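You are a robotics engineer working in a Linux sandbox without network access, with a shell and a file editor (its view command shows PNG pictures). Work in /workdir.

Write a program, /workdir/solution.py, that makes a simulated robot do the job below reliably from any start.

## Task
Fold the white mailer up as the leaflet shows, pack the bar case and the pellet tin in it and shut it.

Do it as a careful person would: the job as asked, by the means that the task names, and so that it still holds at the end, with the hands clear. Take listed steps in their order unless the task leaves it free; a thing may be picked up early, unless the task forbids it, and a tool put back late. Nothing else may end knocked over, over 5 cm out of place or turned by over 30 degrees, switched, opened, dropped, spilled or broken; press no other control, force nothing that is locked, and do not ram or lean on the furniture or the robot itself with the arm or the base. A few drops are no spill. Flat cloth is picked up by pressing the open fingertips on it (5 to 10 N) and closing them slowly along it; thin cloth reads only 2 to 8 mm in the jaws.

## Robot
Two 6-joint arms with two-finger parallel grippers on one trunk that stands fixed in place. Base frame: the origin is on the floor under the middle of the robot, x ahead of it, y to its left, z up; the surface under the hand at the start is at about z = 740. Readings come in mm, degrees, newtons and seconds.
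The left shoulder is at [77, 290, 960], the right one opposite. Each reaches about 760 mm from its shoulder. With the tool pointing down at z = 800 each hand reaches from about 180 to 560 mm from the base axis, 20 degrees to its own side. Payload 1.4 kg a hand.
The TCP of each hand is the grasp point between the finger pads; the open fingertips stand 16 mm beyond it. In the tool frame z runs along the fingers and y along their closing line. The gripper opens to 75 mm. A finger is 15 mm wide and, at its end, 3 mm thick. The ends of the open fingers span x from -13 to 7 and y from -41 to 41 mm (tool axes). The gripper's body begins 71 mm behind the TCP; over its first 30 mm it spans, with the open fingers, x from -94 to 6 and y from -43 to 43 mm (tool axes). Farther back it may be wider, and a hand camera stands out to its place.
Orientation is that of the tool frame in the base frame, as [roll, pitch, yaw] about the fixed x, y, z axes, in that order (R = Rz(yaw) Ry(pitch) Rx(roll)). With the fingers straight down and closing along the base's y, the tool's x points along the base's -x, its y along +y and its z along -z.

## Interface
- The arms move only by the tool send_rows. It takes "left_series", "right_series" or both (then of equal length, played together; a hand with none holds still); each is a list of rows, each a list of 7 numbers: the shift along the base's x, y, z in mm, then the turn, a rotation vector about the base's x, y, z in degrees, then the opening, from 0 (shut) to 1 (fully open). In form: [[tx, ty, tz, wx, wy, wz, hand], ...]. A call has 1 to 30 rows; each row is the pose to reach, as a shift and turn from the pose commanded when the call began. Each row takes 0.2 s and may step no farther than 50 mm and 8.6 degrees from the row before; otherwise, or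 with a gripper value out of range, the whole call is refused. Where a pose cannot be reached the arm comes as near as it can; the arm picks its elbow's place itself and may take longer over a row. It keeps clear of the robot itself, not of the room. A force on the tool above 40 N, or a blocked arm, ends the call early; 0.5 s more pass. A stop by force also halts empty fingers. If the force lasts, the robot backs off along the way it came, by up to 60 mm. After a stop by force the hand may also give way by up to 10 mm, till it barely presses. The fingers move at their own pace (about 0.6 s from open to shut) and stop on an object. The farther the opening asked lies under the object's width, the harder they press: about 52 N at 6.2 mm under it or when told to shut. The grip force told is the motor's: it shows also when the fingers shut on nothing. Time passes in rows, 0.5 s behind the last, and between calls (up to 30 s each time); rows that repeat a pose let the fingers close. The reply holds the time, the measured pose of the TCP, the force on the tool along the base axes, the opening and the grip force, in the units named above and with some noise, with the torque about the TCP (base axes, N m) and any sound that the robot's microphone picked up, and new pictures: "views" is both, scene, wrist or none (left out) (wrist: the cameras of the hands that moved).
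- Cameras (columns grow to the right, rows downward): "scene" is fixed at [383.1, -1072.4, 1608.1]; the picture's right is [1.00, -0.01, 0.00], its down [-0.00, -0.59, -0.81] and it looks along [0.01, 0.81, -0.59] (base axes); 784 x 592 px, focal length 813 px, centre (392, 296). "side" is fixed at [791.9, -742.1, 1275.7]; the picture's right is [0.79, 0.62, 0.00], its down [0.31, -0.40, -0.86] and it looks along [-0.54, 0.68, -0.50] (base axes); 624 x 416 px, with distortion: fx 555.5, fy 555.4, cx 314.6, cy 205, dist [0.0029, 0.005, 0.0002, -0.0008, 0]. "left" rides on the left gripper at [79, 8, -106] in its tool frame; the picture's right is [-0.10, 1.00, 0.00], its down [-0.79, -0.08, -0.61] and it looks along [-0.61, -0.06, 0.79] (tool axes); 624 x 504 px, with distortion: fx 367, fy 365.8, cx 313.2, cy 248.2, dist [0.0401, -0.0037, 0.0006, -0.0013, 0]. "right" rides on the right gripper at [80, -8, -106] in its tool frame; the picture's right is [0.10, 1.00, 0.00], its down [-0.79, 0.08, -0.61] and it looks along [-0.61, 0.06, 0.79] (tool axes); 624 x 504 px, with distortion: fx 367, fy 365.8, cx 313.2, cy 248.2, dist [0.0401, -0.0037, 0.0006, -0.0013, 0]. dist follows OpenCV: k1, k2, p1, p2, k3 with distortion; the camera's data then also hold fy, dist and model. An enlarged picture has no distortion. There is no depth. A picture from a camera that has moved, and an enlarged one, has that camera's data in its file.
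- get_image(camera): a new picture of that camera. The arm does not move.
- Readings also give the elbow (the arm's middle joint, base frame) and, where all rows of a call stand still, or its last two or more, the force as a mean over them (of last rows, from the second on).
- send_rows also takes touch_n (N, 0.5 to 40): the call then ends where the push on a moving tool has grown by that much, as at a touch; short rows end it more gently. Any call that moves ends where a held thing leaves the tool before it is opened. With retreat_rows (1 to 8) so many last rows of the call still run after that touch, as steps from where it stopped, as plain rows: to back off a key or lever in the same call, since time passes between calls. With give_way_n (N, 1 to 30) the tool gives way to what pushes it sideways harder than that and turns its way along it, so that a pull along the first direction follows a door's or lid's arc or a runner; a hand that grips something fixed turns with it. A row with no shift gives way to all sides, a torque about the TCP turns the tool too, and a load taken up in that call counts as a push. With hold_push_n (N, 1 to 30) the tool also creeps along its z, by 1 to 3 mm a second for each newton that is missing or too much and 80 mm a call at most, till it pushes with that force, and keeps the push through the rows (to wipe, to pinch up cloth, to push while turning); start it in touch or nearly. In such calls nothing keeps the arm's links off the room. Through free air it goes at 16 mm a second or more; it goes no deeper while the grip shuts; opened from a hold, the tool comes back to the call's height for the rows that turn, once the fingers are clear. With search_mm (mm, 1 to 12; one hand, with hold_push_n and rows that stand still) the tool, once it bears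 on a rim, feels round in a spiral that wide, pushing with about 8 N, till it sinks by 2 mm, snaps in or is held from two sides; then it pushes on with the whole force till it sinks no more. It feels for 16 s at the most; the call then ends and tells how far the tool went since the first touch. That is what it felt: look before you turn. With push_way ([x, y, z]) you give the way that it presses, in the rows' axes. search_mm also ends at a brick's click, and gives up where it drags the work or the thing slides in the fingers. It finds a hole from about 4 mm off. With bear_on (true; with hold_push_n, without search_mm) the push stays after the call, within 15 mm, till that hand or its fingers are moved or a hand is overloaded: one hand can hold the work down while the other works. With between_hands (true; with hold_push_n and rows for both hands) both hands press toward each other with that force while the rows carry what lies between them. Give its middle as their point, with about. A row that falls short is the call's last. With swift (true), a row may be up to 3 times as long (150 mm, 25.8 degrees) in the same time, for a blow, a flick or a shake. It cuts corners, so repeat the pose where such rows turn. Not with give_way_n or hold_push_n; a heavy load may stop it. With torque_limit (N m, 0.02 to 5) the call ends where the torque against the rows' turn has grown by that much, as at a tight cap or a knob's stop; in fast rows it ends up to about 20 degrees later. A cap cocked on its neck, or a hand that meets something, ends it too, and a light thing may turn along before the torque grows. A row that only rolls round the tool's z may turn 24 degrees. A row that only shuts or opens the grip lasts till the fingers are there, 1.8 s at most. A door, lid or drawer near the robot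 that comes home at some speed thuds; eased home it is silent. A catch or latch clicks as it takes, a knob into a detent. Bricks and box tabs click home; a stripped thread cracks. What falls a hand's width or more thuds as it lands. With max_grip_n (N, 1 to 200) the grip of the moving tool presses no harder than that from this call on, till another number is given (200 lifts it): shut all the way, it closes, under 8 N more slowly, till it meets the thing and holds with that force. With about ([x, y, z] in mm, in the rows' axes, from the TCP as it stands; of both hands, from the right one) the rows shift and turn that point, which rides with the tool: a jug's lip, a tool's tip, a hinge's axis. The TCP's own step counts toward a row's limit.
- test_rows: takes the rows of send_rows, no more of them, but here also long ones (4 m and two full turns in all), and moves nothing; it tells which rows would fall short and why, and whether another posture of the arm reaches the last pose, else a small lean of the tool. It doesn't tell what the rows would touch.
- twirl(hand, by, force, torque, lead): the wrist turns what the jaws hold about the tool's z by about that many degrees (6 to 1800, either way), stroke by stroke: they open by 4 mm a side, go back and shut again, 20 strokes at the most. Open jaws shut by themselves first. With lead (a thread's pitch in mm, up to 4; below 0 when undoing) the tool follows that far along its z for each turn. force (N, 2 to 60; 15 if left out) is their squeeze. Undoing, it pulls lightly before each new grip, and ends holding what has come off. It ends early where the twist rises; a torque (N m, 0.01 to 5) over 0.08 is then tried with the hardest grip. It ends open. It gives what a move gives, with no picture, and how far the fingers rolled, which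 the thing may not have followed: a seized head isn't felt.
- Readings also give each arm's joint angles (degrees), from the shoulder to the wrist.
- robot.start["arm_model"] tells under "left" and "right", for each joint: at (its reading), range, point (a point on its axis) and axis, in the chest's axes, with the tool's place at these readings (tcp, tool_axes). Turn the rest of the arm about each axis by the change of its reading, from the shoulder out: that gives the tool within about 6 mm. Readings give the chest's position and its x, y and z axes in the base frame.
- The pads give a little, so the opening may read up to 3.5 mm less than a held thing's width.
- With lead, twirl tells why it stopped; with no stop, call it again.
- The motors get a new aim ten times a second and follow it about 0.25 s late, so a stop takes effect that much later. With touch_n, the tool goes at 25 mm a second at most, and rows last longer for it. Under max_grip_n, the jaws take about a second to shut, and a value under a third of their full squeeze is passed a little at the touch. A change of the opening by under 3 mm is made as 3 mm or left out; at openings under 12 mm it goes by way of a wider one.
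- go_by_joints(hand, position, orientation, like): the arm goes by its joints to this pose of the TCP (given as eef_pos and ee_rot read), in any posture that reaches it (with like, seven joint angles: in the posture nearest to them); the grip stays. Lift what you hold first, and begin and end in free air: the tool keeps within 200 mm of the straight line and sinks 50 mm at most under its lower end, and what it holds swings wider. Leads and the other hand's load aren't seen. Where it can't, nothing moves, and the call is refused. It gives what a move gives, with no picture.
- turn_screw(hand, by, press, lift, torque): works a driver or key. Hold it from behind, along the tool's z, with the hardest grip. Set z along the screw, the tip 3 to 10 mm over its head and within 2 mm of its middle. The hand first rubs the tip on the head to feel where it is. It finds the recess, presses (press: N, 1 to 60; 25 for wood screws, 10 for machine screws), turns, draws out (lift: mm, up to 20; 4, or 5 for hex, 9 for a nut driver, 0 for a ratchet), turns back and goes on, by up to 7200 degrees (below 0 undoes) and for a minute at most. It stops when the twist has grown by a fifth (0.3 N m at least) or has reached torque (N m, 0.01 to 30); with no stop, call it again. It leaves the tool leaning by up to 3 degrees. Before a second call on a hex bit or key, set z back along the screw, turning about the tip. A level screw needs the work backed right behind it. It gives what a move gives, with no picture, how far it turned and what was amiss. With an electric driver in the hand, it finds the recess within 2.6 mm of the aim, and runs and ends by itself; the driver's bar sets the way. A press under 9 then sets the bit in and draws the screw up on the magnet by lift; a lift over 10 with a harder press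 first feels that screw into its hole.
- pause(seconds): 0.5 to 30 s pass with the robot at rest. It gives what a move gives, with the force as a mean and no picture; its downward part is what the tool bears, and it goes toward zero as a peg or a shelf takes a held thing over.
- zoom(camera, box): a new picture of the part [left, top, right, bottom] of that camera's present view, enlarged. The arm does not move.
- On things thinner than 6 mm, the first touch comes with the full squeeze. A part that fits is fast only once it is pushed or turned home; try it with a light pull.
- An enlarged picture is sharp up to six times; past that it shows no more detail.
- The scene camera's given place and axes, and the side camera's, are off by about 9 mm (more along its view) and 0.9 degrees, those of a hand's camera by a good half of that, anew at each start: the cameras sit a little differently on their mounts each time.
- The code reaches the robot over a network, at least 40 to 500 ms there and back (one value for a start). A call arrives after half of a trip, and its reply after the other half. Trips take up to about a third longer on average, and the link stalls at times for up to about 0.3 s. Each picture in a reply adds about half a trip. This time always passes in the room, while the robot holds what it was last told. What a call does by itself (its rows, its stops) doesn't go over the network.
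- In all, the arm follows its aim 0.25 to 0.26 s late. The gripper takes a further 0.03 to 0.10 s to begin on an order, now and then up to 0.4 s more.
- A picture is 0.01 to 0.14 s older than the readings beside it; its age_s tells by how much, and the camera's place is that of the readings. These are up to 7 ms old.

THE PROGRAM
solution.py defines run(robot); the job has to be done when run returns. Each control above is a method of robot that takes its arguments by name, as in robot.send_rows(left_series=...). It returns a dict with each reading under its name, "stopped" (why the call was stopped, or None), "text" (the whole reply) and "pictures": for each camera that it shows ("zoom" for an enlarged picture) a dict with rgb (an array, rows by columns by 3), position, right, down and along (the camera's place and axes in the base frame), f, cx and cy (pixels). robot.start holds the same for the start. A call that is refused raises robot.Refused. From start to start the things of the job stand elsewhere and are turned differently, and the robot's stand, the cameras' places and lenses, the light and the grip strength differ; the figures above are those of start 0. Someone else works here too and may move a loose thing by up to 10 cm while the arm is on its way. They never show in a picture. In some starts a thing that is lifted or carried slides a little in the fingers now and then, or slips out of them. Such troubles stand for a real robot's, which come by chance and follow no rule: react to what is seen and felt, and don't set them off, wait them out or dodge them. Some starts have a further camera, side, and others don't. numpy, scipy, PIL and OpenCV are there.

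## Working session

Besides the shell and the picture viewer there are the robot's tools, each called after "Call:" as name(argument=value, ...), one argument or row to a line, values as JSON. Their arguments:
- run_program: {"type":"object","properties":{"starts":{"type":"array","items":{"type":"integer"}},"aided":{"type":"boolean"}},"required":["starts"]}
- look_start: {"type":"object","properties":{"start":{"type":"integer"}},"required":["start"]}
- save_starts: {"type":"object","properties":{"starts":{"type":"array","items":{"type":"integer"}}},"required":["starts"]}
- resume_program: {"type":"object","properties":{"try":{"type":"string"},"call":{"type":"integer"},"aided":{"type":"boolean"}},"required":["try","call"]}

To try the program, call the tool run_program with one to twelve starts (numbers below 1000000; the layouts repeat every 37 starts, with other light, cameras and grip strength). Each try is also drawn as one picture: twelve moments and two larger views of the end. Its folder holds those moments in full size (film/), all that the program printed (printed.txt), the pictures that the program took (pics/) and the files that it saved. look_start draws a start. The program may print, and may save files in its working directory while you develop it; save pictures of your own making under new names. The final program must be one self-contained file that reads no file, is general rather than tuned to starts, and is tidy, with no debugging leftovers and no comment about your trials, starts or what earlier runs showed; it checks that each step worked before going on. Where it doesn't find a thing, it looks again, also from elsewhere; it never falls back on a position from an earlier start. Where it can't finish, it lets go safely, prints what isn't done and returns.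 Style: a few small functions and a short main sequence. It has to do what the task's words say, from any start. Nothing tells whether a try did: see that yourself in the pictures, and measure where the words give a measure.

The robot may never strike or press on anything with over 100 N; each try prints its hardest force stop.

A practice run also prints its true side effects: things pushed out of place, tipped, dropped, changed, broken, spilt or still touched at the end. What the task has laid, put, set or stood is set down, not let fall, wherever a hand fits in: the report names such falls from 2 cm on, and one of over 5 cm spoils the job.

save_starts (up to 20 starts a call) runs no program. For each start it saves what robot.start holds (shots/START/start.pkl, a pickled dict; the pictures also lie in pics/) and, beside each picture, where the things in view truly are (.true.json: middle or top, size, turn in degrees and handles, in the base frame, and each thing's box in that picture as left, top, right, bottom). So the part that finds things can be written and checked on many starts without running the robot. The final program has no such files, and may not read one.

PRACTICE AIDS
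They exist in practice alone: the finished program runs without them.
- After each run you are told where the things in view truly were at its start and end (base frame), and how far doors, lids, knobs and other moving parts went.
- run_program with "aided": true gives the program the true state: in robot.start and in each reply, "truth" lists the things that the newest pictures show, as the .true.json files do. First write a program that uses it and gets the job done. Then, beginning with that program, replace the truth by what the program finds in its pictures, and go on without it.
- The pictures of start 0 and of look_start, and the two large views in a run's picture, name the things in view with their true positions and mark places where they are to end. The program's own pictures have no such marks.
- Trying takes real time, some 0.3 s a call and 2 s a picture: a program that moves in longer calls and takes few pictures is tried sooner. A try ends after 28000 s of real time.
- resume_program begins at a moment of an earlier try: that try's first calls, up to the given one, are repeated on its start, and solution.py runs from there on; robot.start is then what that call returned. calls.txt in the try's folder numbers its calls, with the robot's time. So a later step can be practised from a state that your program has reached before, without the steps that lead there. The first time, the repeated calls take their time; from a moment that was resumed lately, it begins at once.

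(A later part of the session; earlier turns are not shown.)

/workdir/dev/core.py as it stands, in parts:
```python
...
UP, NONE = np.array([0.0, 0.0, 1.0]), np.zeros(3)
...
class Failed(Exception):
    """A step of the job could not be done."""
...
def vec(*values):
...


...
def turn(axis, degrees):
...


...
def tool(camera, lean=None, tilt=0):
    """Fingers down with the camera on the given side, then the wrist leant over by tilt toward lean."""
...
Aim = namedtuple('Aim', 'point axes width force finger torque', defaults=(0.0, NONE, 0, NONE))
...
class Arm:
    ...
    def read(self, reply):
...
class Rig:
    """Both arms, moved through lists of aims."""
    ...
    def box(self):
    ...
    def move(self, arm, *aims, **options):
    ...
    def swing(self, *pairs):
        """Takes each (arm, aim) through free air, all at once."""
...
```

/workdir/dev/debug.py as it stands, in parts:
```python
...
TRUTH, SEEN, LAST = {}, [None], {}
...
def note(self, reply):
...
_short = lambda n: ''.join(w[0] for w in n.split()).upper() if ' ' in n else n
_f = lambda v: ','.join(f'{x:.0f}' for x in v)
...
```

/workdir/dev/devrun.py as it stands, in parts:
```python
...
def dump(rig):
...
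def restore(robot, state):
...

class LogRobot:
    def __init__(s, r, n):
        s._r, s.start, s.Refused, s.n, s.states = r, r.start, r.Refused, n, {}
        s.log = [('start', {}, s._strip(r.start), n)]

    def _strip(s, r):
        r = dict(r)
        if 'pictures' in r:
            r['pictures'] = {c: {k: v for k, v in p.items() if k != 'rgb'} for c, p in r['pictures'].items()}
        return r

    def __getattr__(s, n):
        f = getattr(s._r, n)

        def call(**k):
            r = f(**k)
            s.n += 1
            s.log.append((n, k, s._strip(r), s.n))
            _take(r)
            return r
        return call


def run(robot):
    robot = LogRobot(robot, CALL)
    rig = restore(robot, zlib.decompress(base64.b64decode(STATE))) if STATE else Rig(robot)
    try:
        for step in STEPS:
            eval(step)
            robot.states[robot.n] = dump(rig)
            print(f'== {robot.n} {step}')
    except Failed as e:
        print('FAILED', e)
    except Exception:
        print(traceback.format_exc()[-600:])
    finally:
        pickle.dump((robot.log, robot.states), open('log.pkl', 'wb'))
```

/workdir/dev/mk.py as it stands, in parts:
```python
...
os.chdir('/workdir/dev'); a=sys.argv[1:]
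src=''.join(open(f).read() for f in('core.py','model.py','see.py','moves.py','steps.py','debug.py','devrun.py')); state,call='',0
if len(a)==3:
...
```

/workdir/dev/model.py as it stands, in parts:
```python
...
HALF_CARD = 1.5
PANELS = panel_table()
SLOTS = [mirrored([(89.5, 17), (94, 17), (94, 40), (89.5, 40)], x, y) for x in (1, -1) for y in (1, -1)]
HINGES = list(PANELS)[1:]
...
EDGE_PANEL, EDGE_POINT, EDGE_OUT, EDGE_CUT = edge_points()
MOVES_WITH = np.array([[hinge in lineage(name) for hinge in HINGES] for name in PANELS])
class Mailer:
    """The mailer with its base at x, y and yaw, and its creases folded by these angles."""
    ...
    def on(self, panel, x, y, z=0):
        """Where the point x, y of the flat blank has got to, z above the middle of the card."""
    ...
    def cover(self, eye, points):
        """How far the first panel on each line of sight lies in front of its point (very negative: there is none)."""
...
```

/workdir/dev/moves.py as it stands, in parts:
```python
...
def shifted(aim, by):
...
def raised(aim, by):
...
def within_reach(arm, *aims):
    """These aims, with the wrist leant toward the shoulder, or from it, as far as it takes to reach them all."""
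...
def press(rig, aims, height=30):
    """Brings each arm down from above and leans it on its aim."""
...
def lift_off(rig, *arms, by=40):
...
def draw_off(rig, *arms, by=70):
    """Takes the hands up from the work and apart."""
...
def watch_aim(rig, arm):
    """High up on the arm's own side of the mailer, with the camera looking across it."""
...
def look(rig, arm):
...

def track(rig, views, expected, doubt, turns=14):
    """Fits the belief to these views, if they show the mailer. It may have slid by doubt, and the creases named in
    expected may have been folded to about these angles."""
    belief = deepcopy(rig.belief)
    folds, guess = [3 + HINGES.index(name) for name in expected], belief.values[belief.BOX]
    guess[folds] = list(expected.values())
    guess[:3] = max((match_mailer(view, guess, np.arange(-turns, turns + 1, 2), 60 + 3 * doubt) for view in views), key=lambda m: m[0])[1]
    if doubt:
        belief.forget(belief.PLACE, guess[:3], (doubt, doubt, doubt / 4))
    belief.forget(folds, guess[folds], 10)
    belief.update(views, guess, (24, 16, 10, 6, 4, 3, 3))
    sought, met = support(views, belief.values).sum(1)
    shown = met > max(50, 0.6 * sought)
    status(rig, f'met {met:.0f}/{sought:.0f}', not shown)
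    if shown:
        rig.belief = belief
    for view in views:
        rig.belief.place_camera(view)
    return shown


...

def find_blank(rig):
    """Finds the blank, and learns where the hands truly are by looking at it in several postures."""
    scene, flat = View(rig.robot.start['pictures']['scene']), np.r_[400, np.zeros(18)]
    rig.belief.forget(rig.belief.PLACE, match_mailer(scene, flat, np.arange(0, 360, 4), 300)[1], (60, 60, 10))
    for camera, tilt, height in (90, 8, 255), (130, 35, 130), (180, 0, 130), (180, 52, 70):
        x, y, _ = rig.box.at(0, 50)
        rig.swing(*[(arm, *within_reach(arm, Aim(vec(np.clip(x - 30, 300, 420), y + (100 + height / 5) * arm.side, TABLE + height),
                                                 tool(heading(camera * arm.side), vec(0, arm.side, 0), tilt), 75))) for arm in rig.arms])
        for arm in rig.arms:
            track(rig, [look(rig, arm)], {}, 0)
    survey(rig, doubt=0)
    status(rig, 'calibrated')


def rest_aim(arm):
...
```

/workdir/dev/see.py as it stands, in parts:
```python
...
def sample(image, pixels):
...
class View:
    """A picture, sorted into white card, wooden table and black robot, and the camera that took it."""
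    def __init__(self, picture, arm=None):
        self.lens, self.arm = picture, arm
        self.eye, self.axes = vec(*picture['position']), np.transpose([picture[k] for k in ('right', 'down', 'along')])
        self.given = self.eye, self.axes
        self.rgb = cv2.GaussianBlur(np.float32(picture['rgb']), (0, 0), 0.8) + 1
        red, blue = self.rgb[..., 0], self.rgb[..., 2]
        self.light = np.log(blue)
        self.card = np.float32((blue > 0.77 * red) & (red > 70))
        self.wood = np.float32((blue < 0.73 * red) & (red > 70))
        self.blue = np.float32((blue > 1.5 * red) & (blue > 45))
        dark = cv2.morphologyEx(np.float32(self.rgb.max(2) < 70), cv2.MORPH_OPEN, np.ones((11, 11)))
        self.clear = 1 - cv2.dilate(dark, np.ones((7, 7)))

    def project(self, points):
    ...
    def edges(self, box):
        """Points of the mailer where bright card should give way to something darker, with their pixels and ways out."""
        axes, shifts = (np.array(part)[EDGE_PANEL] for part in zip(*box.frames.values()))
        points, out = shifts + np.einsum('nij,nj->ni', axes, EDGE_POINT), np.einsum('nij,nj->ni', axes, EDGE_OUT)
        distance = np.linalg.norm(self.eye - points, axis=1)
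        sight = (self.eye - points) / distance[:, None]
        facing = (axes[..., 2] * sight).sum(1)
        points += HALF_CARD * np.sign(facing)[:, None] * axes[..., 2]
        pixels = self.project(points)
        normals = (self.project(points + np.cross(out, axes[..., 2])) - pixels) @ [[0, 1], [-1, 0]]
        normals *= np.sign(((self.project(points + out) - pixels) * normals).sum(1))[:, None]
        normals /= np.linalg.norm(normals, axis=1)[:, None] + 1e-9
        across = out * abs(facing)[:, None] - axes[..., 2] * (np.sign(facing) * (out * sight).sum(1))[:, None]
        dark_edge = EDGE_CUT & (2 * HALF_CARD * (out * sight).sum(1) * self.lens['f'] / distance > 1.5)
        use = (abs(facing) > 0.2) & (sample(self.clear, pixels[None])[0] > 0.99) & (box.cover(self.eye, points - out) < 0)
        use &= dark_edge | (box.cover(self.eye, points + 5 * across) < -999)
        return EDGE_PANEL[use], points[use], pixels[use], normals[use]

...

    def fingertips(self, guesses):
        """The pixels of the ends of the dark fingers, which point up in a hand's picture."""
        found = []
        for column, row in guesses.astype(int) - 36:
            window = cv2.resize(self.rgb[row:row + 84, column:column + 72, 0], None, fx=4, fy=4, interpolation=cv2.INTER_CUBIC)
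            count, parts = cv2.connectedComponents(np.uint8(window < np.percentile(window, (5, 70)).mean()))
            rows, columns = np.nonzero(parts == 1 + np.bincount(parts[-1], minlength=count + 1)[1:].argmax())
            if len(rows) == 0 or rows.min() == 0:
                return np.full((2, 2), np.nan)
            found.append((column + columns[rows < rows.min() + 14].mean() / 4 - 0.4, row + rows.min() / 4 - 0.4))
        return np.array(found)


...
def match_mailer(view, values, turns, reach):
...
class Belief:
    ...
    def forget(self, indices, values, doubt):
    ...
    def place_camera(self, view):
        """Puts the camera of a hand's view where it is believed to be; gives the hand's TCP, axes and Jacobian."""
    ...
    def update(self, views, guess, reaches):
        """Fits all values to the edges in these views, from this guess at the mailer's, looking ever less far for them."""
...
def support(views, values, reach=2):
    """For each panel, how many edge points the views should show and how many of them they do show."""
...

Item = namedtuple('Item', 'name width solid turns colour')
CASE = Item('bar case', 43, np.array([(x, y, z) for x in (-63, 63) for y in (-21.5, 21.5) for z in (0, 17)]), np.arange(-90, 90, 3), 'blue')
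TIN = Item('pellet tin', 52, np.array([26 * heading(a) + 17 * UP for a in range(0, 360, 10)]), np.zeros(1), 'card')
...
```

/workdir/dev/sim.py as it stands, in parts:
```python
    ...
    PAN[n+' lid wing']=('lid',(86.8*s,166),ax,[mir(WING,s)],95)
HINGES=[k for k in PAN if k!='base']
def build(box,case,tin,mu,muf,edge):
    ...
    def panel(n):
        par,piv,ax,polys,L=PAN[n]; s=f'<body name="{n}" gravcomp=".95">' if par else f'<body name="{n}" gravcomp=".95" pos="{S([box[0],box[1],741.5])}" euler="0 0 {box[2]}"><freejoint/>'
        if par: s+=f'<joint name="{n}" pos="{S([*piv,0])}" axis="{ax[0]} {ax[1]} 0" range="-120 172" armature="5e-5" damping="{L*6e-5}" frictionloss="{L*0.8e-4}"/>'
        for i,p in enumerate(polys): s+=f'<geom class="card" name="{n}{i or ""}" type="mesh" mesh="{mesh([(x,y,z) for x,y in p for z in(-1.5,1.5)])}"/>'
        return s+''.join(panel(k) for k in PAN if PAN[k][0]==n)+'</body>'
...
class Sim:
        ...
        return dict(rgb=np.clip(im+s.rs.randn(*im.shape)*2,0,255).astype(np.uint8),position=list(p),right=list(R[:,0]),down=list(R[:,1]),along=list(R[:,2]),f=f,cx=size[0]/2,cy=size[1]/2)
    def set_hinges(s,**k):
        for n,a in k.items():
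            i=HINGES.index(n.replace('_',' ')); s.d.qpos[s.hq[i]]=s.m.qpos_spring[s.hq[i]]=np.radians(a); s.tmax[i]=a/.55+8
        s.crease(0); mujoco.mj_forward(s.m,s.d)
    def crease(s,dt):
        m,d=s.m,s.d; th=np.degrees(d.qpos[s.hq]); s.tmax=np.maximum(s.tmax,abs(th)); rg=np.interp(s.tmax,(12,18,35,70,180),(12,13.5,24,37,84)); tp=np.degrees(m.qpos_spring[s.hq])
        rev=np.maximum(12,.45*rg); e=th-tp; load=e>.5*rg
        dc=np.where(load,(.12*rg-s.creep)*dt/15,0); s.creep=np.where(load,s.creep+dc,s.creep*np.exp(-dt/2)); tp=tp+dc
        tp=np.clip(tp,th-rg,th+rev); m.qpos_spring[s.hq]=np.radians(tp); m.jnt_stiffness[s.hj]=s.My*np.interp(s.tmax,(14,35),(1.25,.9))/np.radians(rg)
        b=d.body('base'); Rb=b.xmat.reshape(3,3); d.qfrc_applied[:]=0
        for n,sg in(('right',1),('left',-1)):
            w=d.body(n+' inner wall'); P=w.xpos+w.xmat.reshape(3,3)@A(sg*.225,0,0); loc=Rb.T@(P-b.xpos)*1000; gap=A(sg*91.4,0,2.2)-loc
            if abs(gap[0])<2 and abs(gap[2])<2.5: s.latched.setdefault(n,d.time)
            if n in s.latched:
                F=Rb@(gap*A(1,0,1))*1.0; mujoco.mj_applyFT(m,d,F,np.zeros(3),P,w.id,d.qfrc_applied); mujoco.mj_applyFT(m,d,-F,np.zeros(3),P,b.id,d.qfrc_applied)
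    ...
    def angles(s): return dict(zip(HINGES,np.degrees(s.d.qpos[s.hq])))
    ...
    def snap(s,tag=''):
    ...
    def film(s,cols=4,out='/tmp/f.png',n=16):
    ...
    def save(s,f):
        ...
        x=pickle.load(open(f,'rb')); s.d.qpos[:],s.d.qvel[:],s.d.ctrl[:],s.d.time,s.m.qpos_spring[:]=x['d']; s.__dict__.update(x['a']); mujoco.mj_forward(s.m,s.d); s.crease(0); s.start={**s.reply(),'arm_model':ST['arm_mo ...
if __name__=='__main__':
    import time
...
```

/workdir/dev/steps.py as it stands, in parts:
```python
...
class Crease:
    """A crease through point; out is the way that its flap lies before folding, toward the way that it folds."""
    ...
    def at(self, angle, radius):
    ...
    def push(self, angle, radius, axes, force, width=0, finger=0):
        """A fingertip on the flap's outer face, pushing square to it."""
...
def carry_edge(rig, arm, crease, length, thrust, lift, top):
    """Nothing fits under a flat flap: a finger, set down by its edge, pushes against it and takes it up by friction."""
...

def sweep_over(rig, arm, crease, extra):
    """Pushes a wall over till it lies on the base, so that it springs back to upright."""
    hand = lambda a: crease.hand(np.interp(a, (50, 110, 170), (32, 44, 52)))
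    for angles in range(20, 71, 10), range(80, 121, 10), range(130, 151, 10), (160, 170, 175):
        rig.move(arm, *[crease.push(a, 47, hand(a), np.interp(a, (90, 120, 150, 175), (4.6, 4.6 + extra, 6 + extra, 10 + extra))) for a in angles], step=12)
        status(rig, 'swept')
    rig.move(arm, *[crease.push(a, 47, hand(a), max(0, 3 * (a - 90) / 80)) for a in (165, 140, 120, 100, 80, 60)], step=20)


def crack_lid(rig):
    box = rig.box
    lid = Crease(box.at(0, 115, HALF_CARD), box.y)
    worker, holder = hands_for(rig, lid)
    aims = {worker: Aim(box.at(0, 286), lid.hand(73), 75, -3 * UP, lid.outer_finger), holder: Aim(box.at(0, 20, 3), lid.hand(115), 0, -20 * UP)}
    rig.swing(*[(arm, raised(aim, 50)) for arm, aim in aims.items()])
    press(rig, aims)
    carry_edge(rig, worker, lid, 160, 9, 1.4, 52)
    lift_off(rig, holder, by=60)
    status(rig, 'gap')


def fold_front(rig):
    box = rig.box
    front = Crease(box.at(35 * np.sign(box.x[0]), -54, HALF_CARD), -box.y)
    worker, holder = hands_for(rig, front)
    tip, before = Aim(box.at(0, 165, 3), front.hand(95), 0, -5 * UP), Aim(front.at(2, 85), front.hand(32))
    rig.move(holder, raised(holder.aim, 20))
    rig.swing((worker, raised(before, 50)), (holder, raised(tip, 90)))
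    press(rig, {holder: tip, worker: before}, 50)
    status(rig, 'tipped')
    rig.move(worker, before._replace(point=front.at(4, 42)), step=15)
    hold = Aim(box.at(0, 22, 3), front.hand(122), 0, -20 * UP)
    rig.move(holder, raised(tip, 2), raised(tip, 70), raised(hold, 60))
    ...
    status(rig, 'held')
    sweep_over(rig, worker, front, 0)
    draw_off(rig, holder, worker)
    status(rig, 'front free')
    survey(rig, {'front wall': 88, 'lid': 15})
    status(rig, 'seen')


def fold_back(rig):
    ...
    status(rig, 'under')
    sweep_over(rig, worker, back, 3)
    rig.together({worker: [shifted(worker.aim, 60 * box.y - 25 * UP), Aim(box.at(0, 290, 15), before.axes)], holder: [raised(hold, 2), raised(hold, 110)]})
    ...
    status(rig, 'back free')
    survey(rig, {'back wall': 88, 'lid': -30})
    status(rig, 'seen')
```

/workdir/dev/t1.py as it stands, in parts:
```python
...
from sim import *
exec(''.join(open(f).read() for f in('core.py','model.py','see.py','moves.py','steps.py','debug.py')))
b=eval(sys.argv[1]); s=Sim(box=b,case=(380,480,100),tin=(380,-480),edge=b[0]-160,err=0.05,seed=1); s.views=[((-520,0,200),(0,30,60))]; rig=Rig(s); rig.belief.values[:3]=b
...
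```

View /tmp/m.png

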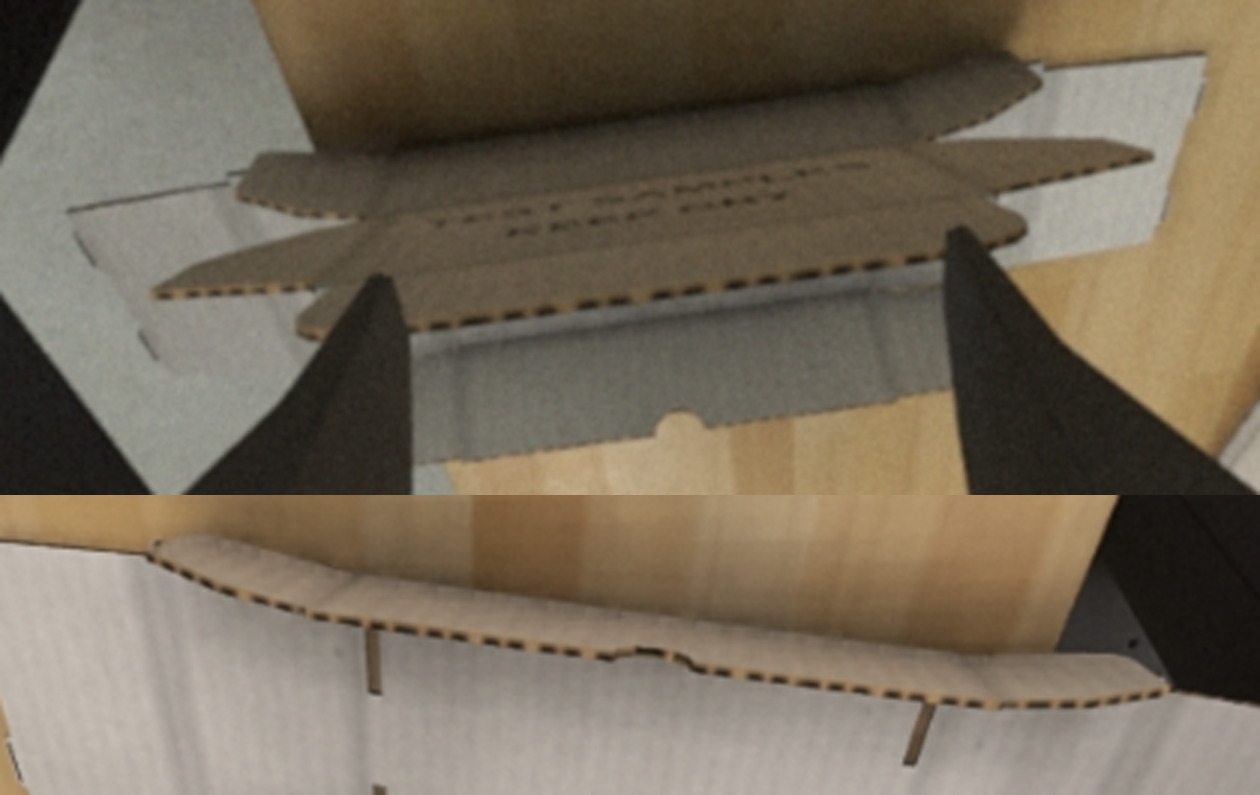

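```bash
cd /workdir/dev; export OMP_NUM_THREADS=1; cp see.py old/see_v1.py; python3 - <<'EOF'
s=open('see.py').read()
s=s.replace("        self.light = np.log(blue)\n","        self.light, self.pale = np.log(blue), np.log(blue / red)\n")
s=s.replace("dark = cv2.morphologyEx(np.float32(self.rgb.max(2) < 70), cv2.MORPH_OPEN, np.ones((11, 11)))","dark = cv2.morphologyEx(np.float32((self.rgb.max(2) < 70) & (red < blue + 13)), cv2.MORPH_OPEN, np.ones((11, 11)))")
a=s.index("        facing = (axes"); b=s.index("    def fingertips")
s=s[:a]+'''        facing, end_on = (axes[..., 2] * sight).sum(1), (out * sight).sum(1)
        face = np.sign(facing)[:, None] * axes[..., 2]
        points, across = points + HALF_CARD * face, out * abs(facing)[:, None] - face * end_on[:, None]
        pixels = self.project(points)
        normals = (self.project(points + np.cross(out, face)) - pixels) @ [[0, 1], [-1, 0]]
        normals *= np.sign(((self.project(points + across) - pixels) * normals).sum(1))[:, None]
        normals /= np.linalg.norm(normals, axis=1)[:, None] + 1e-9
        cut = EDGE_CUT & (2 * HALF_CARD * end_on * self.lens['f'] / distance > 1.5)
        outline = (abs(facing) > 0.2) & (box.cover(self.eye, points + 5 * across) < -999)
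        use = (cut | outline) & (sample(self.clear, pixels[None])[0] > 0.99) & (box.cover(self.eye, points + 0.5 * (face + out)) < 0)
        return EDGE_PANEL[use], points[use], pixels[use], normals[use]

    def nearest_edges(self, pixels, normals, reach):
        """For each pixel, how far along its normal the card ends, and whether it does end within reach."""
        steps = np.arange(-reach - 0.5, reach + 0.6, 0.5)
        line = lambda image, by: sample(image, pixels[:, None] + (steps + by)[:, None] * normals[:, None])
        drop = np.maximum(line(self.light, -1) - line(self.light, 1), 1.3 * (line(self.pale, -1) - line(self.pale, 1)))
        on_card = np.clip(1 + 3 * (line(self.pale, -2) + 0.26), 0, 1)
        score = np.minimum(drop, 0.5 + drop / 9) * on_card * line(self.clear, 3) * np.exp(-0.5 * (steps / reach) ** 2)
        rows, best = np.arange(len(pixels)), score[:, 1:-1].argmax(1) + 1
        before, peak, after = (drop[rows, best + i] for i in (-1, 0, 1))
        return steps[best] + 0.25 * np.clip((after - before) / (2 * peak - before - after + 1e-6), -2, 2), score[rows, best] > 0.1

'''+s[b:]
s=s.replace('''Item = namedtuple''','''def scan_folds(views, values, names, span):
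    """The values with each of these creases, one after another, at the angle that the views bear out best."""
    values, indices = values.copy(), [HINGES.index(name) for name in names]
    for done, index in enumerate(indices):
        settled = MOVES_WITH[:, index] & ~MOVES_WITH[:, indices[done + 1:]].any(1)
        turns, scores = np.arange(-span, span + 1, 3), []
        for by in turns:
            sought, met = support(views, values + by * (np.arange(len(values)) == 3 + index), 3)[:, settled].sum(1)
            scores.append(met - 0.4 * sought - 0.1 * abs(by))
        values[3 + index] += turns[np.argmax(scores)]
    return values


Item = namedtuple''')
open('see.py','w').write(s)
s=open('moves.py').read()
a=s.index('def track('); b=s.index('def find_blank')
s=s[:a]+'''def track(rig, views, expected, doubt, turns=0, span=30):
    """Fits the belief to these views, if they show the mailer. It may have slid by doubt and turned by turns, and the
    creases named in expected may have been folded to within span of these angles."""
    belief = deepcopy(rig.belief)
    folds, guess = [3 + HINGES.index(name) for name in expected], belief.values[belief.BOX]
    guess[folds] = list(expected.values())
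    if turns:
        guess[:3] = max((match_mailer(view, guess, np.arange(-turns, turns + 1, 2), 60 + 3 * doubt) for view in views), key=lambda m: m[0])[1]
    if doubt:
        belief.forget(belief.BOX, guess, np.r_[doubt, doubt, doubt / 4, np.where(guess[3:], 3, 0.5)])
    belief.forget(folds, guess[folds], 10)
    rough = deepcopy(belief)
    rough.update(views, scan_folds(views, guess, expected, span), (20, 12, 8, 5))
    belief.update(views, scan_folds(views, rough.values[belief.BOX], expected, span), (8, 6, 4, 3, 3))
    sought, met = support(views, belief.values).sum(1)
    shown = met > max(50, 0.6 * sought)
    status(rig, f'met {met:.0f}/{sought:.0f}', not shown)
    if shown:
        rig.belief = belief
    for view in views:
        rig.belief.place_camera(view)
    return shown


def survey(rig, expected={}, doubt=10):
    """Looks at the mailer from both sides."""
    rig.swing(*[(arm, watch_aim(rig, arm)) for arm in rig.arms])
    views = [look(rig, arm) for arm in rig.arms]
    if not (track(rig, views, expected, doubt) or track(rig, views, expected, 40, 90, 60)):
        raise Failed('the mailer was lost from sight')
    return rig.box


'''+s[b:]
s=s.replace("track(rig, [look(rig, arm)], {}, 0)","track(rig, [look(rig, arm)], {}, 0, 14)")
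open('moves.py','w').write(s)
s=open('devrun.py').read()
s=s.replace("def run(robot):","""SURVEYS, _track = [], track


def track(rig, views, *args):
    if not SURVEYS or SURVEYS[-1]['n'] != rig.robot.n:
        SURVEYS.append(dict(n=rig.robot.n, state=dump(rig), args=args, truth={k: v['now'] for k, v in TRUTH.items() if 'now' in v},
                            views=[(v.arm.name, {**v.lens, 'rgb': cv2.imencode('.png', v.lens['rgb'])[1]}) for v in views]))
    return _track(rig, views, *args)


def run(robot):""").replace("pickle.dump((robot.log, robot.states), open","pickle.dump((robot.log, robot.states, SURVEYS), open")
open('devrun.py','w').write(s)
EOF
cat > vt.py <<'EOF'
"""vt.py try[:call] ... : replays the recorded surveys; overlay of the last in /tmp/m.png"""
import sys,time,glob
exec(''.join(open(f).read() for f in('core.py','model.py','see.py','moves.py','steps.py','debug.py','devrun.py')))
def overlay(views,values,reach=2):
    ims=[]
    for v in views:
        im=cv2.resize(v.lens['rgb'][...,::-1],None,fx=2,fy=2,interpolation=cv2.INTER_CUBIC); _,_,px,n=v.edges(Mailer(values)); ok=v.nearest_edges(px,n,reach)[1]
        for p,o in zip(px,ok): cv2.circle(im,tuple(np.int32(np.round((p*2+.5)*8))),10,(0,200,0) if o else (0,0,255),-1,cv2.LINE_AA,3)
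        c=np.clip(np.int32(np.median(px,0)*2) if len(px) else (624,400),(450,260),(1248-450,1008-260)); ims.append(im[c[1]-260:c[1]+260,c[0]-450:c[0]+450])
    return cv2.resize(np.hstack(ims),None,fx=.8,fy=.8,interpolation=cv2.INTER_AREA)
def load(S):
    rig=restore(None,S['state']); views=[View({**p,'rgb':cv2.imdecode(p['rgb'],1)},getattr(rig,h)) for h,p in S['views']]
    for v in views: rig.belief.place_camera(v)
    return rig,views
if __name__=='__main__':
  status=lambda *a:None
  for arg in sys.argv[1:]:
    name,_,call=arg.partition(':')
    for f in sorted(glob.glob(f'../runs/{name}*/log.pkl')):
      L=pickle.load(open(f,'rb'))
      for S in (L[2] if len(L)>2 else []):
        if call and S['n']!=int(call) or len(S['views'])<2: continue
        rig,views=load(S); t=time.time(); ex=S['args'][0]; ok=_track(rig,views,*S['args'])
        if not ok: ok=2*_track(rig,views,ex,40,90,60)
        so,me=support(views,rig.belief.values).sum(1); F=rig.box.folds
        print(f[8:-8],S['n'],int(ok),f'{me:.0f}/{so:.0f}',_f(rig.belief.values[:3]),*[f'{_short(k)}{F[k]:.0f}/{v:.0f}' for k,v in S['truth'].items() if abs(F[k]-v)>3 or k in ex],f'{time.time()-t:.1f}s')
        cv2.imwrite('/tmp/m.png',overlay(views,rig.belief.values))
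EOF
python3 - <<'EOF'
import pickle,glob,cv2
from vt import *
f='../runs/020_start25/log.pkl'; log,states=pickle.load(open(f,'rb'))[:2]; S=[]
for n,st,files,ex in((75,60,('097_left','098_right'),{'front wall':78,'lid':15}),(89,75,('114_left','115_right'),{'back wall':75,'lid':-30,'right back ear':-8,'left back ear':-8})):
    rig=restore(None,states[st]); E={e[3]:e for e in log}; rig.note(E[n-2][2]); V=[]
    for k,fn in zip((n-1,n),files):
        h=fn[4:]; V.append((h,{**E[k][2]['pictures'][h],'rgb':cv2.imencode('.png',cv2.imread(f'../runs/020_start25/pics/{fn}.png')[...,::-1])[1]}))
    T={x['name'][13:]:x['now'] for e in log if e[3]<=n for x in e[2].get('truth') or [] if 'now' in x}
    S.append(dict(n=n,state=dump(rig),args=(ex,10),truth=T,views=V))
pickle.dump((log,states,S),open(f,'wb'))
EOF
python3 vt.py 020
```

```text
020_start25 75 1 747/824 388,-35,360 FW79/78 lid15/14 0.7s
020_start25 89 1 601/774 389,-38,360 lid-14/-14 BW75/75 LFE-3/-6 RFE-1/-6 LBE-11/-10 RBE-10/-10 1.2s
```

View /tmp/m.png

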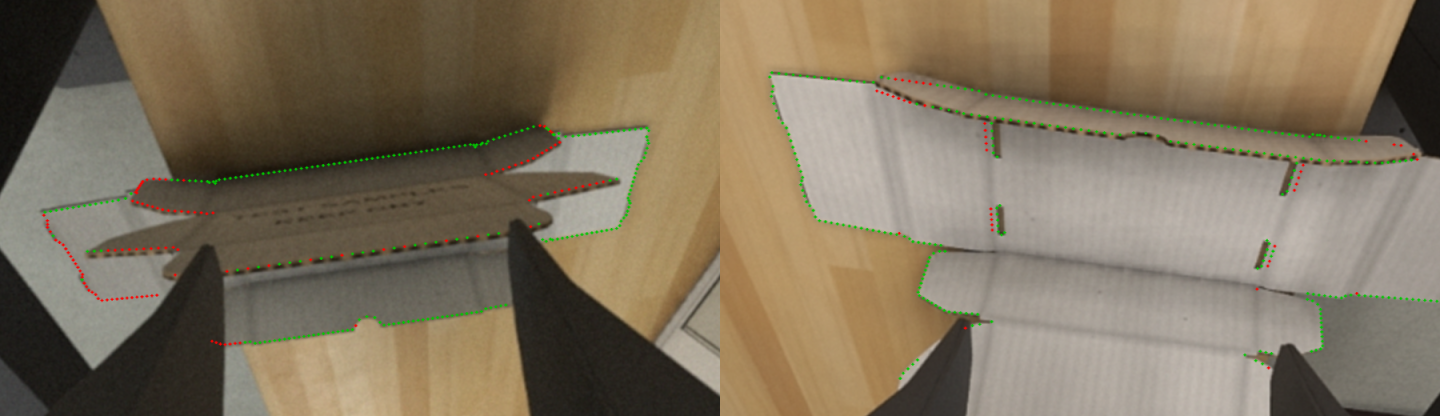

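```bash
cd /workdir/dev; export OMP_NUM_THREADS=1; python3 - <<'EOF'
s=open('model.py').read()
s=s.replace("[(89.5, 17), (94, 17), (94, 40), (89.5, 40)]","[(89.5, 17), (92.8, 17), (92.8, 40), (89.5, 40)]")
open('model.py','w').write(s)
s=open('see.py').read()
s=s.replace("""        line = lambda image, by: sample(image, pixels[:, None] + (steps + by)[:, None] * normals[:, None])
""","""        starts = [pixels + along * normals @ [[0, 1], [-1, 0]] for along in (-2.5, 0, 2.5)]
        line = lambda image, by: sum(sample(image, start[:, None] + (steps + by)[:, None] * normals[:, None]) for start in starts) / 3
""")
open('see.py','w').write(s)
s=open('steps.py').read()
a=s.index("def sweep_over"); b=s.index("def crack_lid")
s=s[:a]+'''def sweep_over(rig, arm, crease, radius, extra):
    """Pushes a wall over as far as it goes, so that it springs back to nearly upright."""
    hand = lambda a: crease.hand(np.interp(a, (50, 110, 150), (32, 44, 52)))
    force = lambda a: np.interp(a, (80, 110, 130, 150), (4.6, 4.6 + extra, 6 + extra, 12 + extra))
    for angles in range(20, 71, 10), range(80, 121, 10), range(130, 151, 10):
        rig.move(arm, *[crease.push(a, radius, hand(a), force(a)) for a in angles], step=12)
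        status(rig, 'swept')
    rig.move(arm, *[crease.push(a, radius, hand(a), max(0, a - 90) / 20) for a in (140, 120, 100, 80, 60)], step=20)


'''+s[b:]
s=s.replace("sweep_over(rig, worker, front, 0)","sweep_over(rig, worker, front, 49, 0.5)").replace("sweep_over(rig, worker, back, 3)","sweep_over(rig, worker, back, 43, 1)")
s=s.replace("{'front wall': 88, 'lid': 15}","{'front wall': 78, 'lid': 15}").replace("{'back wall': 88, 'lid': -30}","{'back wall': 76, 'lid': -15, 'right back ear': -9, 'left back ear': -9}")
s+='''

def carry_box(rig, arm, goal):
    """Takes the box by its front wall and slides it to this x, y and yaw."""
    start, folds = rig.belief.values[:3], rig.belief.values[3:]
    goal = goal + (0, 0, 360 * round((start[2] - goal[2]) / 360))
    camera = min(-1, 1, key=lambda way: way * (rig.box.x + Mailer(np.r_[goal, folds]).x) @ vec(1, -arm.side, 0))
    places = [Mailer(np.r_[start + s * (goal - start), folds]) for s in np.linspace(0, 1, 5)]
    path = [Aim(box.on('front wall', 0, -82), tool(camera * box.x, camera * box.x, 20), 0) for box in places]
    grip = within_reach(arm, path[0]._replace(width=50), raised(path[0], 80))[0]
    path = [aim._replace(axes=turn(UP, box.yaw - start[2]) @ grip.axes) for aim, box in zip(path, places)]
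    rig.swing((arm, raised(grip, 80)))
    rig.move(arm, raised(grip, 20), grip)
    rig.move(arm, path[0], hold=4, max_grip_n=20)
    status(rig, 'gripped')
    rig.move(arm, *[raised(aim, 3) for aim in path], path[-1], step=20)
    rig.belief.values[:3] = goal
    status(rig, 'carried')
    rig.move(arm, path[-1]._replace(width=50), hold=1, max_grip_n=200)
    lift_off(rig, arm, by=110)


def face_box(rig):
    """Turns the box till its front is toward the robot."""
    carry_box(rig, rig.left if rig.box.y[1] > 0 else rig.right, vec(360, 0, -90))
    survey(rig)
    status(rig, 'seen')


def outward(box, arm):
    return -arm.side * box.x


def hold_base(rig, arm, force):
    out = outward(rig.box, arm)
    return Aim(rig.box.at(0, 0, 3) + 35 * out, tool(out, out, 30), 0, -force * UP)


def fold_ears(rig, worker, holder):
    """Pushes the two ears on the worker's side round, far into the box."""
    box, hold = rig.box, hold_base(rig, holder, 14)
    out = outward(box, worker)
    hand, paths = tool(out, out, 45), []
    for wall, y in ('front wall', -79), ('back wall', 79):
        ear = Crease(box.on(wall, -95 * worker.side, y), out, box.frames[wall][0][:, 2])
        paths.append([ear.push(a, 38, hand, f) for a, f in ((-45, 0), (0, 1), (30, 2), (60, 2), (85, 2), (110, 2), (130, 2), (150, 3))])
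    rig.swing((holder, raised(hold, 110)), (worker, shifted(paths[0][0], 60 * out + 60 * UP)))
    press(rig, {holder: hold})
    for path in paths:
        clear = lambda aim: shifted(aim, (200 - (aim.point - box.centre) @ out) * out + 10 * UP)
        rig.move(worker, clear(path[0]), path[0])
        rig.move(worker, *path, step=12)
        status(rig, 'ear')
        rig.move(worker, *[shifted(aim, NONE) for aim in path[:1:-2]], clear(path[3]))
    draw_off(rig, holder, worker, by=100)
    status(rig, 'ears free')
    survey(rig, {f'{worker.name} {wall} ear': 75 for wall in ('front', 'back')})
    status(rig, 'seen')


def fold_side(rig, worker, holder):
    """Raises a side wall, rolls it over the ears and pinches it till its tabs are in."""
    box, hold = rig.box, hold_base(rig, holder, 18)
    out = outward(box, worker)
    foot = Crease(box.at(-98.2 * worker.side, 0, HALF_CARD), out)
    edge = Aim(foot.at(0, 139) - HALF_CARD * UP, foot.hand(73), 75, -3 * UP, foot.outer_finger)
    rig.swing((holder, raised(hold, 110)), (worker, raised(edge, 50)))
    press(rig, {holder: hold, worker: edge})
    carry_edge(rig, worker, foot, 127, 7, 1.2, 55)
    top, inner = Crease(foot.at(90, 61) - 10 * box.y, out), -foot.outer_finger
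    lean = lambda angle, back: turn(-box.x, -back) @ foot.hand(angle)
    rig.move(worker, Aim(foot.at(25, 180), foot.hand(45)), Aim(foot.at(5, 150), foot.hand(35)), foot.push(7, 105, foot.hand(35), 0))
    status(rig, 'under')
    rig.move(worker, *[foot.push(a, 105, lean(35 + a / 4, a / 5), 1.4, 0, inner) for a in (30, 50, 70, 88)], step=20)
    status(rig, 'up')
    rig.move(worker, *[top.push(a, 45, lean(h, 20), 3, w, inner) for a, h, w in ((110, 65, 20), (135, 75, 50), (160, 85, 75), (180, 90, 75))], step=15)
    status(rig, 'over')
    rig.move(worker, *[top.push(a, 44, lean(90, 20), 3, w, inner) for a, w in ((195, 75), (210, 75), (225, 66))], step=10)
    status(rig, 'down')
    pinch = Aim(top.point - 3.4 * out - 38 * UP, lean(90, 20), 45, -2 * UP)
    rig.move(worker, pinch, pinch._replace(width=25), hold=1)
    status(rig, 'closing')
    rig.move(worker, pinch._replace(width=0), hold=5, max_grip_n=25)
    status(rig, 'pinched')
    rig.move(worker, pinch._replace(width=50), hold=1, max_grip_n=200)
    status(rig, 'opened')
    draw_off(rig, holder, worker, by=100)
    status(rig, 'side free')
    survey(rig, {f'{worker.name} {part}': 90 for part in ('outer wall', 'wall top', 'inner wall', 'front ear', 'back ear')} | {'front wall': 85, 'back wall': 85})
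    status(rig, 'seen')
'''
open('steps.py','w').write(s)
s=open('sim.py').read()
s=s.replace('range="-120 172"','range="-120 {143 if n.endswith(("t wall","k wall")) else 155}"')
s=s.replace("""    def set_hinges(s,**k):
        for n,a in k.items():
            i=HINGES.index(n.replace('_',' ')); s.d.qpos[s.hq[i]]=s.m.qpos_spring[s.hq[i]]=np.radians(a); s.tmax[i]=a/.55+8""","""    def set_hinges(s,**k):
        for n,a in k.items():
            i=HINGES.index(n.replace('_',' ')); s.d.qpos[s.hq[i]]=s.m.qpos_spring[s.hq[i]]=np.radians(a); s.tmax[i]=abs(a)/.55+8""")
s=s.replace("rev=np.maximum(12,.45*rg)","rev=np.maximum(12,.9*rg)")
s=s.replace("""'range="-120 {143 if n.endswith(("t wall","k wall")) else 155}"'""","")
s=s.replace('''{143 if n.endswith(("t wall","k wall")) else 155}''','''{143 if n in WALLS else 155}''').replace("HINGES=[k","WALLS=('front wall','back wall')\nHINGES=[k")
open('sim.py','w').write(s)
EOF
cat > rt.py <<'EOF'
"""rt.py <in state|x,y,yaw[,hinge=..]> <out state> 'steps' [view] : replica run"""
import sys,time
from sim import *
from sim import HINGES as SH
import sim
exec(''.join(open(f).read() for f in('core.py','model.py','see.py','moves.py','steps.py','debug.py')))
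exec(open('devrun.py').read().split('class LogRobot')[0])
a=sys.argv
if ',' in a[1]:
    b,h=eval(f'(lambda *a,**k:(a,k))({a[1]})'); s=Sim(box=b,case=(380,480,100),tin=(380,-480),edge=min(b[0]-130,270),err=0.05,seed=1); s.set_hinges(**h); rig=Rig(s); rig.belief.values[:3]=b
    rig.belief.spread*=.01; rig.parked={CASE.name:vec(380,480,0),TIN.name:vec(380,-480,0)}
    for k,v in h.items(): rig.belief.values[3+HINGES.index(k.replace('_',' '))]=v
    rig.swing(*[(x,watch_aim(rig,x)) for x in rig.arms])
else:
    s=Sim(edge=230,err=0.05,seed=1); s.load(f'/tmp/{a[1]}.sim'); rig=restore(s,open(f'/tmp/{a[1]}.rig','rb').read())
s.views=eval(a[4]) if len(a)>4 else [((-520,0,200),(0,0,60))]; L,R=rig.arms
try:
    for x in a[3].split(';'): eval(x.strip() if '(' in x else x.strip()+'(rig)')
except Failed as e: print('FAILED',e)
finally:
    s.snap('end'); s.film(4,n=16); s.save(f'/tmp/{a[2]}.sim'); open(f'/tmp/{a[2]}.rig','wb').write(dump(rig))
EOF
python3 vt.py 020; python3 rt.py 390,-40,0,front_wall=78,back_wall=76,lid=-14,left_back_ear=-10,right_back_ear=-10 ears 'face_box; fold_ears(rig,R,L); fold_ears(rig,L,R)' | cut -c1-230;  python3 rt.py ears side 'fold_side(rig,R,L)' | cut -c1-230
```

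```text
020_start25 75 1 673/749 388,-35,360 FW79/78 lid15/14 1.1s
020_start25 89 1 570/736 389,-38,360 lid-14/-14 BW75/75 LFE-2/-6 RFE-1/-6 LBE-11/-10 RBE-10/-10 2.1s
gripped: box 390,-40,0 FW78 BW76 lid-14 RBE-10 LBE-10 | at391,-43,-0 FW89 BW73 lid-15 RBE-10 LBE-10 | L -1,-56,24 e -1,4,-4 F -2,2,-0 w3 | R 0,-126,256 e 0,0,1 F 0,1,2 ('hands', (-38, 6.8, 'left j4', 'right rail'))
carried: box 360,0,-90 FW78 BW76 lid-14 RBE-10 LBE-10 | at357,-3,-90 tilt3 FW87 BW70 | L 0,-58,29 e 0,2,0 F -1,-0,-2 w3 ('hands', (0, 10.2, 'left j4', 'right finger1 1'))
seen: box 356,-3,-90 FW75 BW73 lid-15 RBE-10 LBE-10 | tilt0 FW78 BW73 ('hands', (18, 15.8, 'left j5', 'right finger1 2'))
ear: FW96 RFE4 | L -36,-1,6 e -1,-1,3 F 1,-0,-20 | R 63,-65,27 e -0,-26,-4 F -1,-2,-1
ear: at359,-2,-88 FW78 BW62 RFE2 RBE151 RLW6 | R 64,55,36 e 0,15,5 F -4,4,-2 left j5 x tuck flap right finger-1 2 x right lid wing
ears free: BW73 RBE81 | L -96,1,124 e -1,1,1 F -1,-3,-0
seen: box 359,-1,-88 FW75 BW74 lid-16 RFE56 RBE82 RLW6 LBE-10 |
ear: at359,-2,-89 FW96 LFE4 | L -63,-65,27 e 0,-25,-4 F 2,-1,-3 | R 35,-1,6 e 0,-1,3 F -1,-0,-19
ear: at361,-2,-89 FW78 BW62 LFE2 LBE153 | L -64,54,36 e -0,14,4 F 4,3,-2
ears free: BW73 LBE82 | R 97,-0,124 e 2,1,1 F 1,-3,-0
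seen: box 361,-2,-89 FW75 BW74 lid-16 RFE56 RBE82 RLW6 LFE78 LBE82 |
pushed: box 361,-2,-89 FW75 BW74 lid-16 RFE56 RBE82 RLW6 LFE78 LBE82 | at361,-2,-89 FW78 BW73 lid-15 RFE2 RBE81 RLW6 LFE2 LBE82 | L -36,-1,5 e -1,-1,2 F 1,-0,-23 | R 225,-2,-0 e -0,-2,-0 F -8,1,-5
carried: RWT12 | R 148,1,99 e -23,1,-5 F -1,1,2
under: ROW3 RWT18 RIW2 | R 203,-1,10 e -0,-1,-1 F -2,-3,2
up: ROW0 RWT28 RIW0 | R 98,-1,110 e -7,-1,4 F 0,-3,-0
over: | R 61,-19,55 e 7,-9,-10 F -2,2,1
down: | R 83,-22,23 e 18,-12,-11 F 2,0,-2 w66
closing: | R 102,-18,18 e 7,-8,-7 F -3,2,-1 w25
pinched:
opened:
side free: | L -96,2,124 e -2,1,1 F -1,-3,-0 | R 156,-11,145 e 1,0,1 F 2,-2,-1 w50
seen: box 361,-2,-89 FW77 BW74 lid-16 RFE90 RBE82 RLW6 ROW91 RWT94 RIW91 LFE78 LBE83 LOW3 LIW-3 |
```

```bash
cd /workdir/dev; export OMP_NUM_THREADS=1; python3 - <<'EOF'
s=open('steps.py').read()
s=s.replace("    rig.swing((arm, raised(grip, 80)))\n","    rig.swing(*[(each, raised(grip, 80) if each is arm else rest_aim(each)) for each in rig.arms])\n")
open('steps.py','w').write(s)
EOF
python3 rt.py 390,-40,0,front_wall=78,back_wall=76,lid=-14,left_back_ear=-10,right_back_ear=-10 faced 'face_box' | cut -c1-230;  python3 rt.py faced ears 'setattr(s,"every",0.7); fold_ears(rig,R,L)' '[((-120,-220,260),(0,-90,30))]' >/dev/null; 
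```

```text
gripped: box 390,-40,0 FW78 BW76 lid-14 RBE-10 LBE-10 | at391,-43,-0 FW89 BW73 lid-15 RBE-10 LBE-10 | L -1,-56,24 e -1,4,-4 F -2,2,-0 w3
carried: box 360,0,-90 FW78 BW76 lid-14 RBE-10 LBE-10 | at357,-3,-90 tilt3 FW87 BW70 | L 0,-58,29 e 0,2,0 F -1,-0,-2 w3
seen: box 356,-3,-90 FW75 BW73 lid-15 RBE-10 LBE-10 | tilt0 FW78 BW73
```

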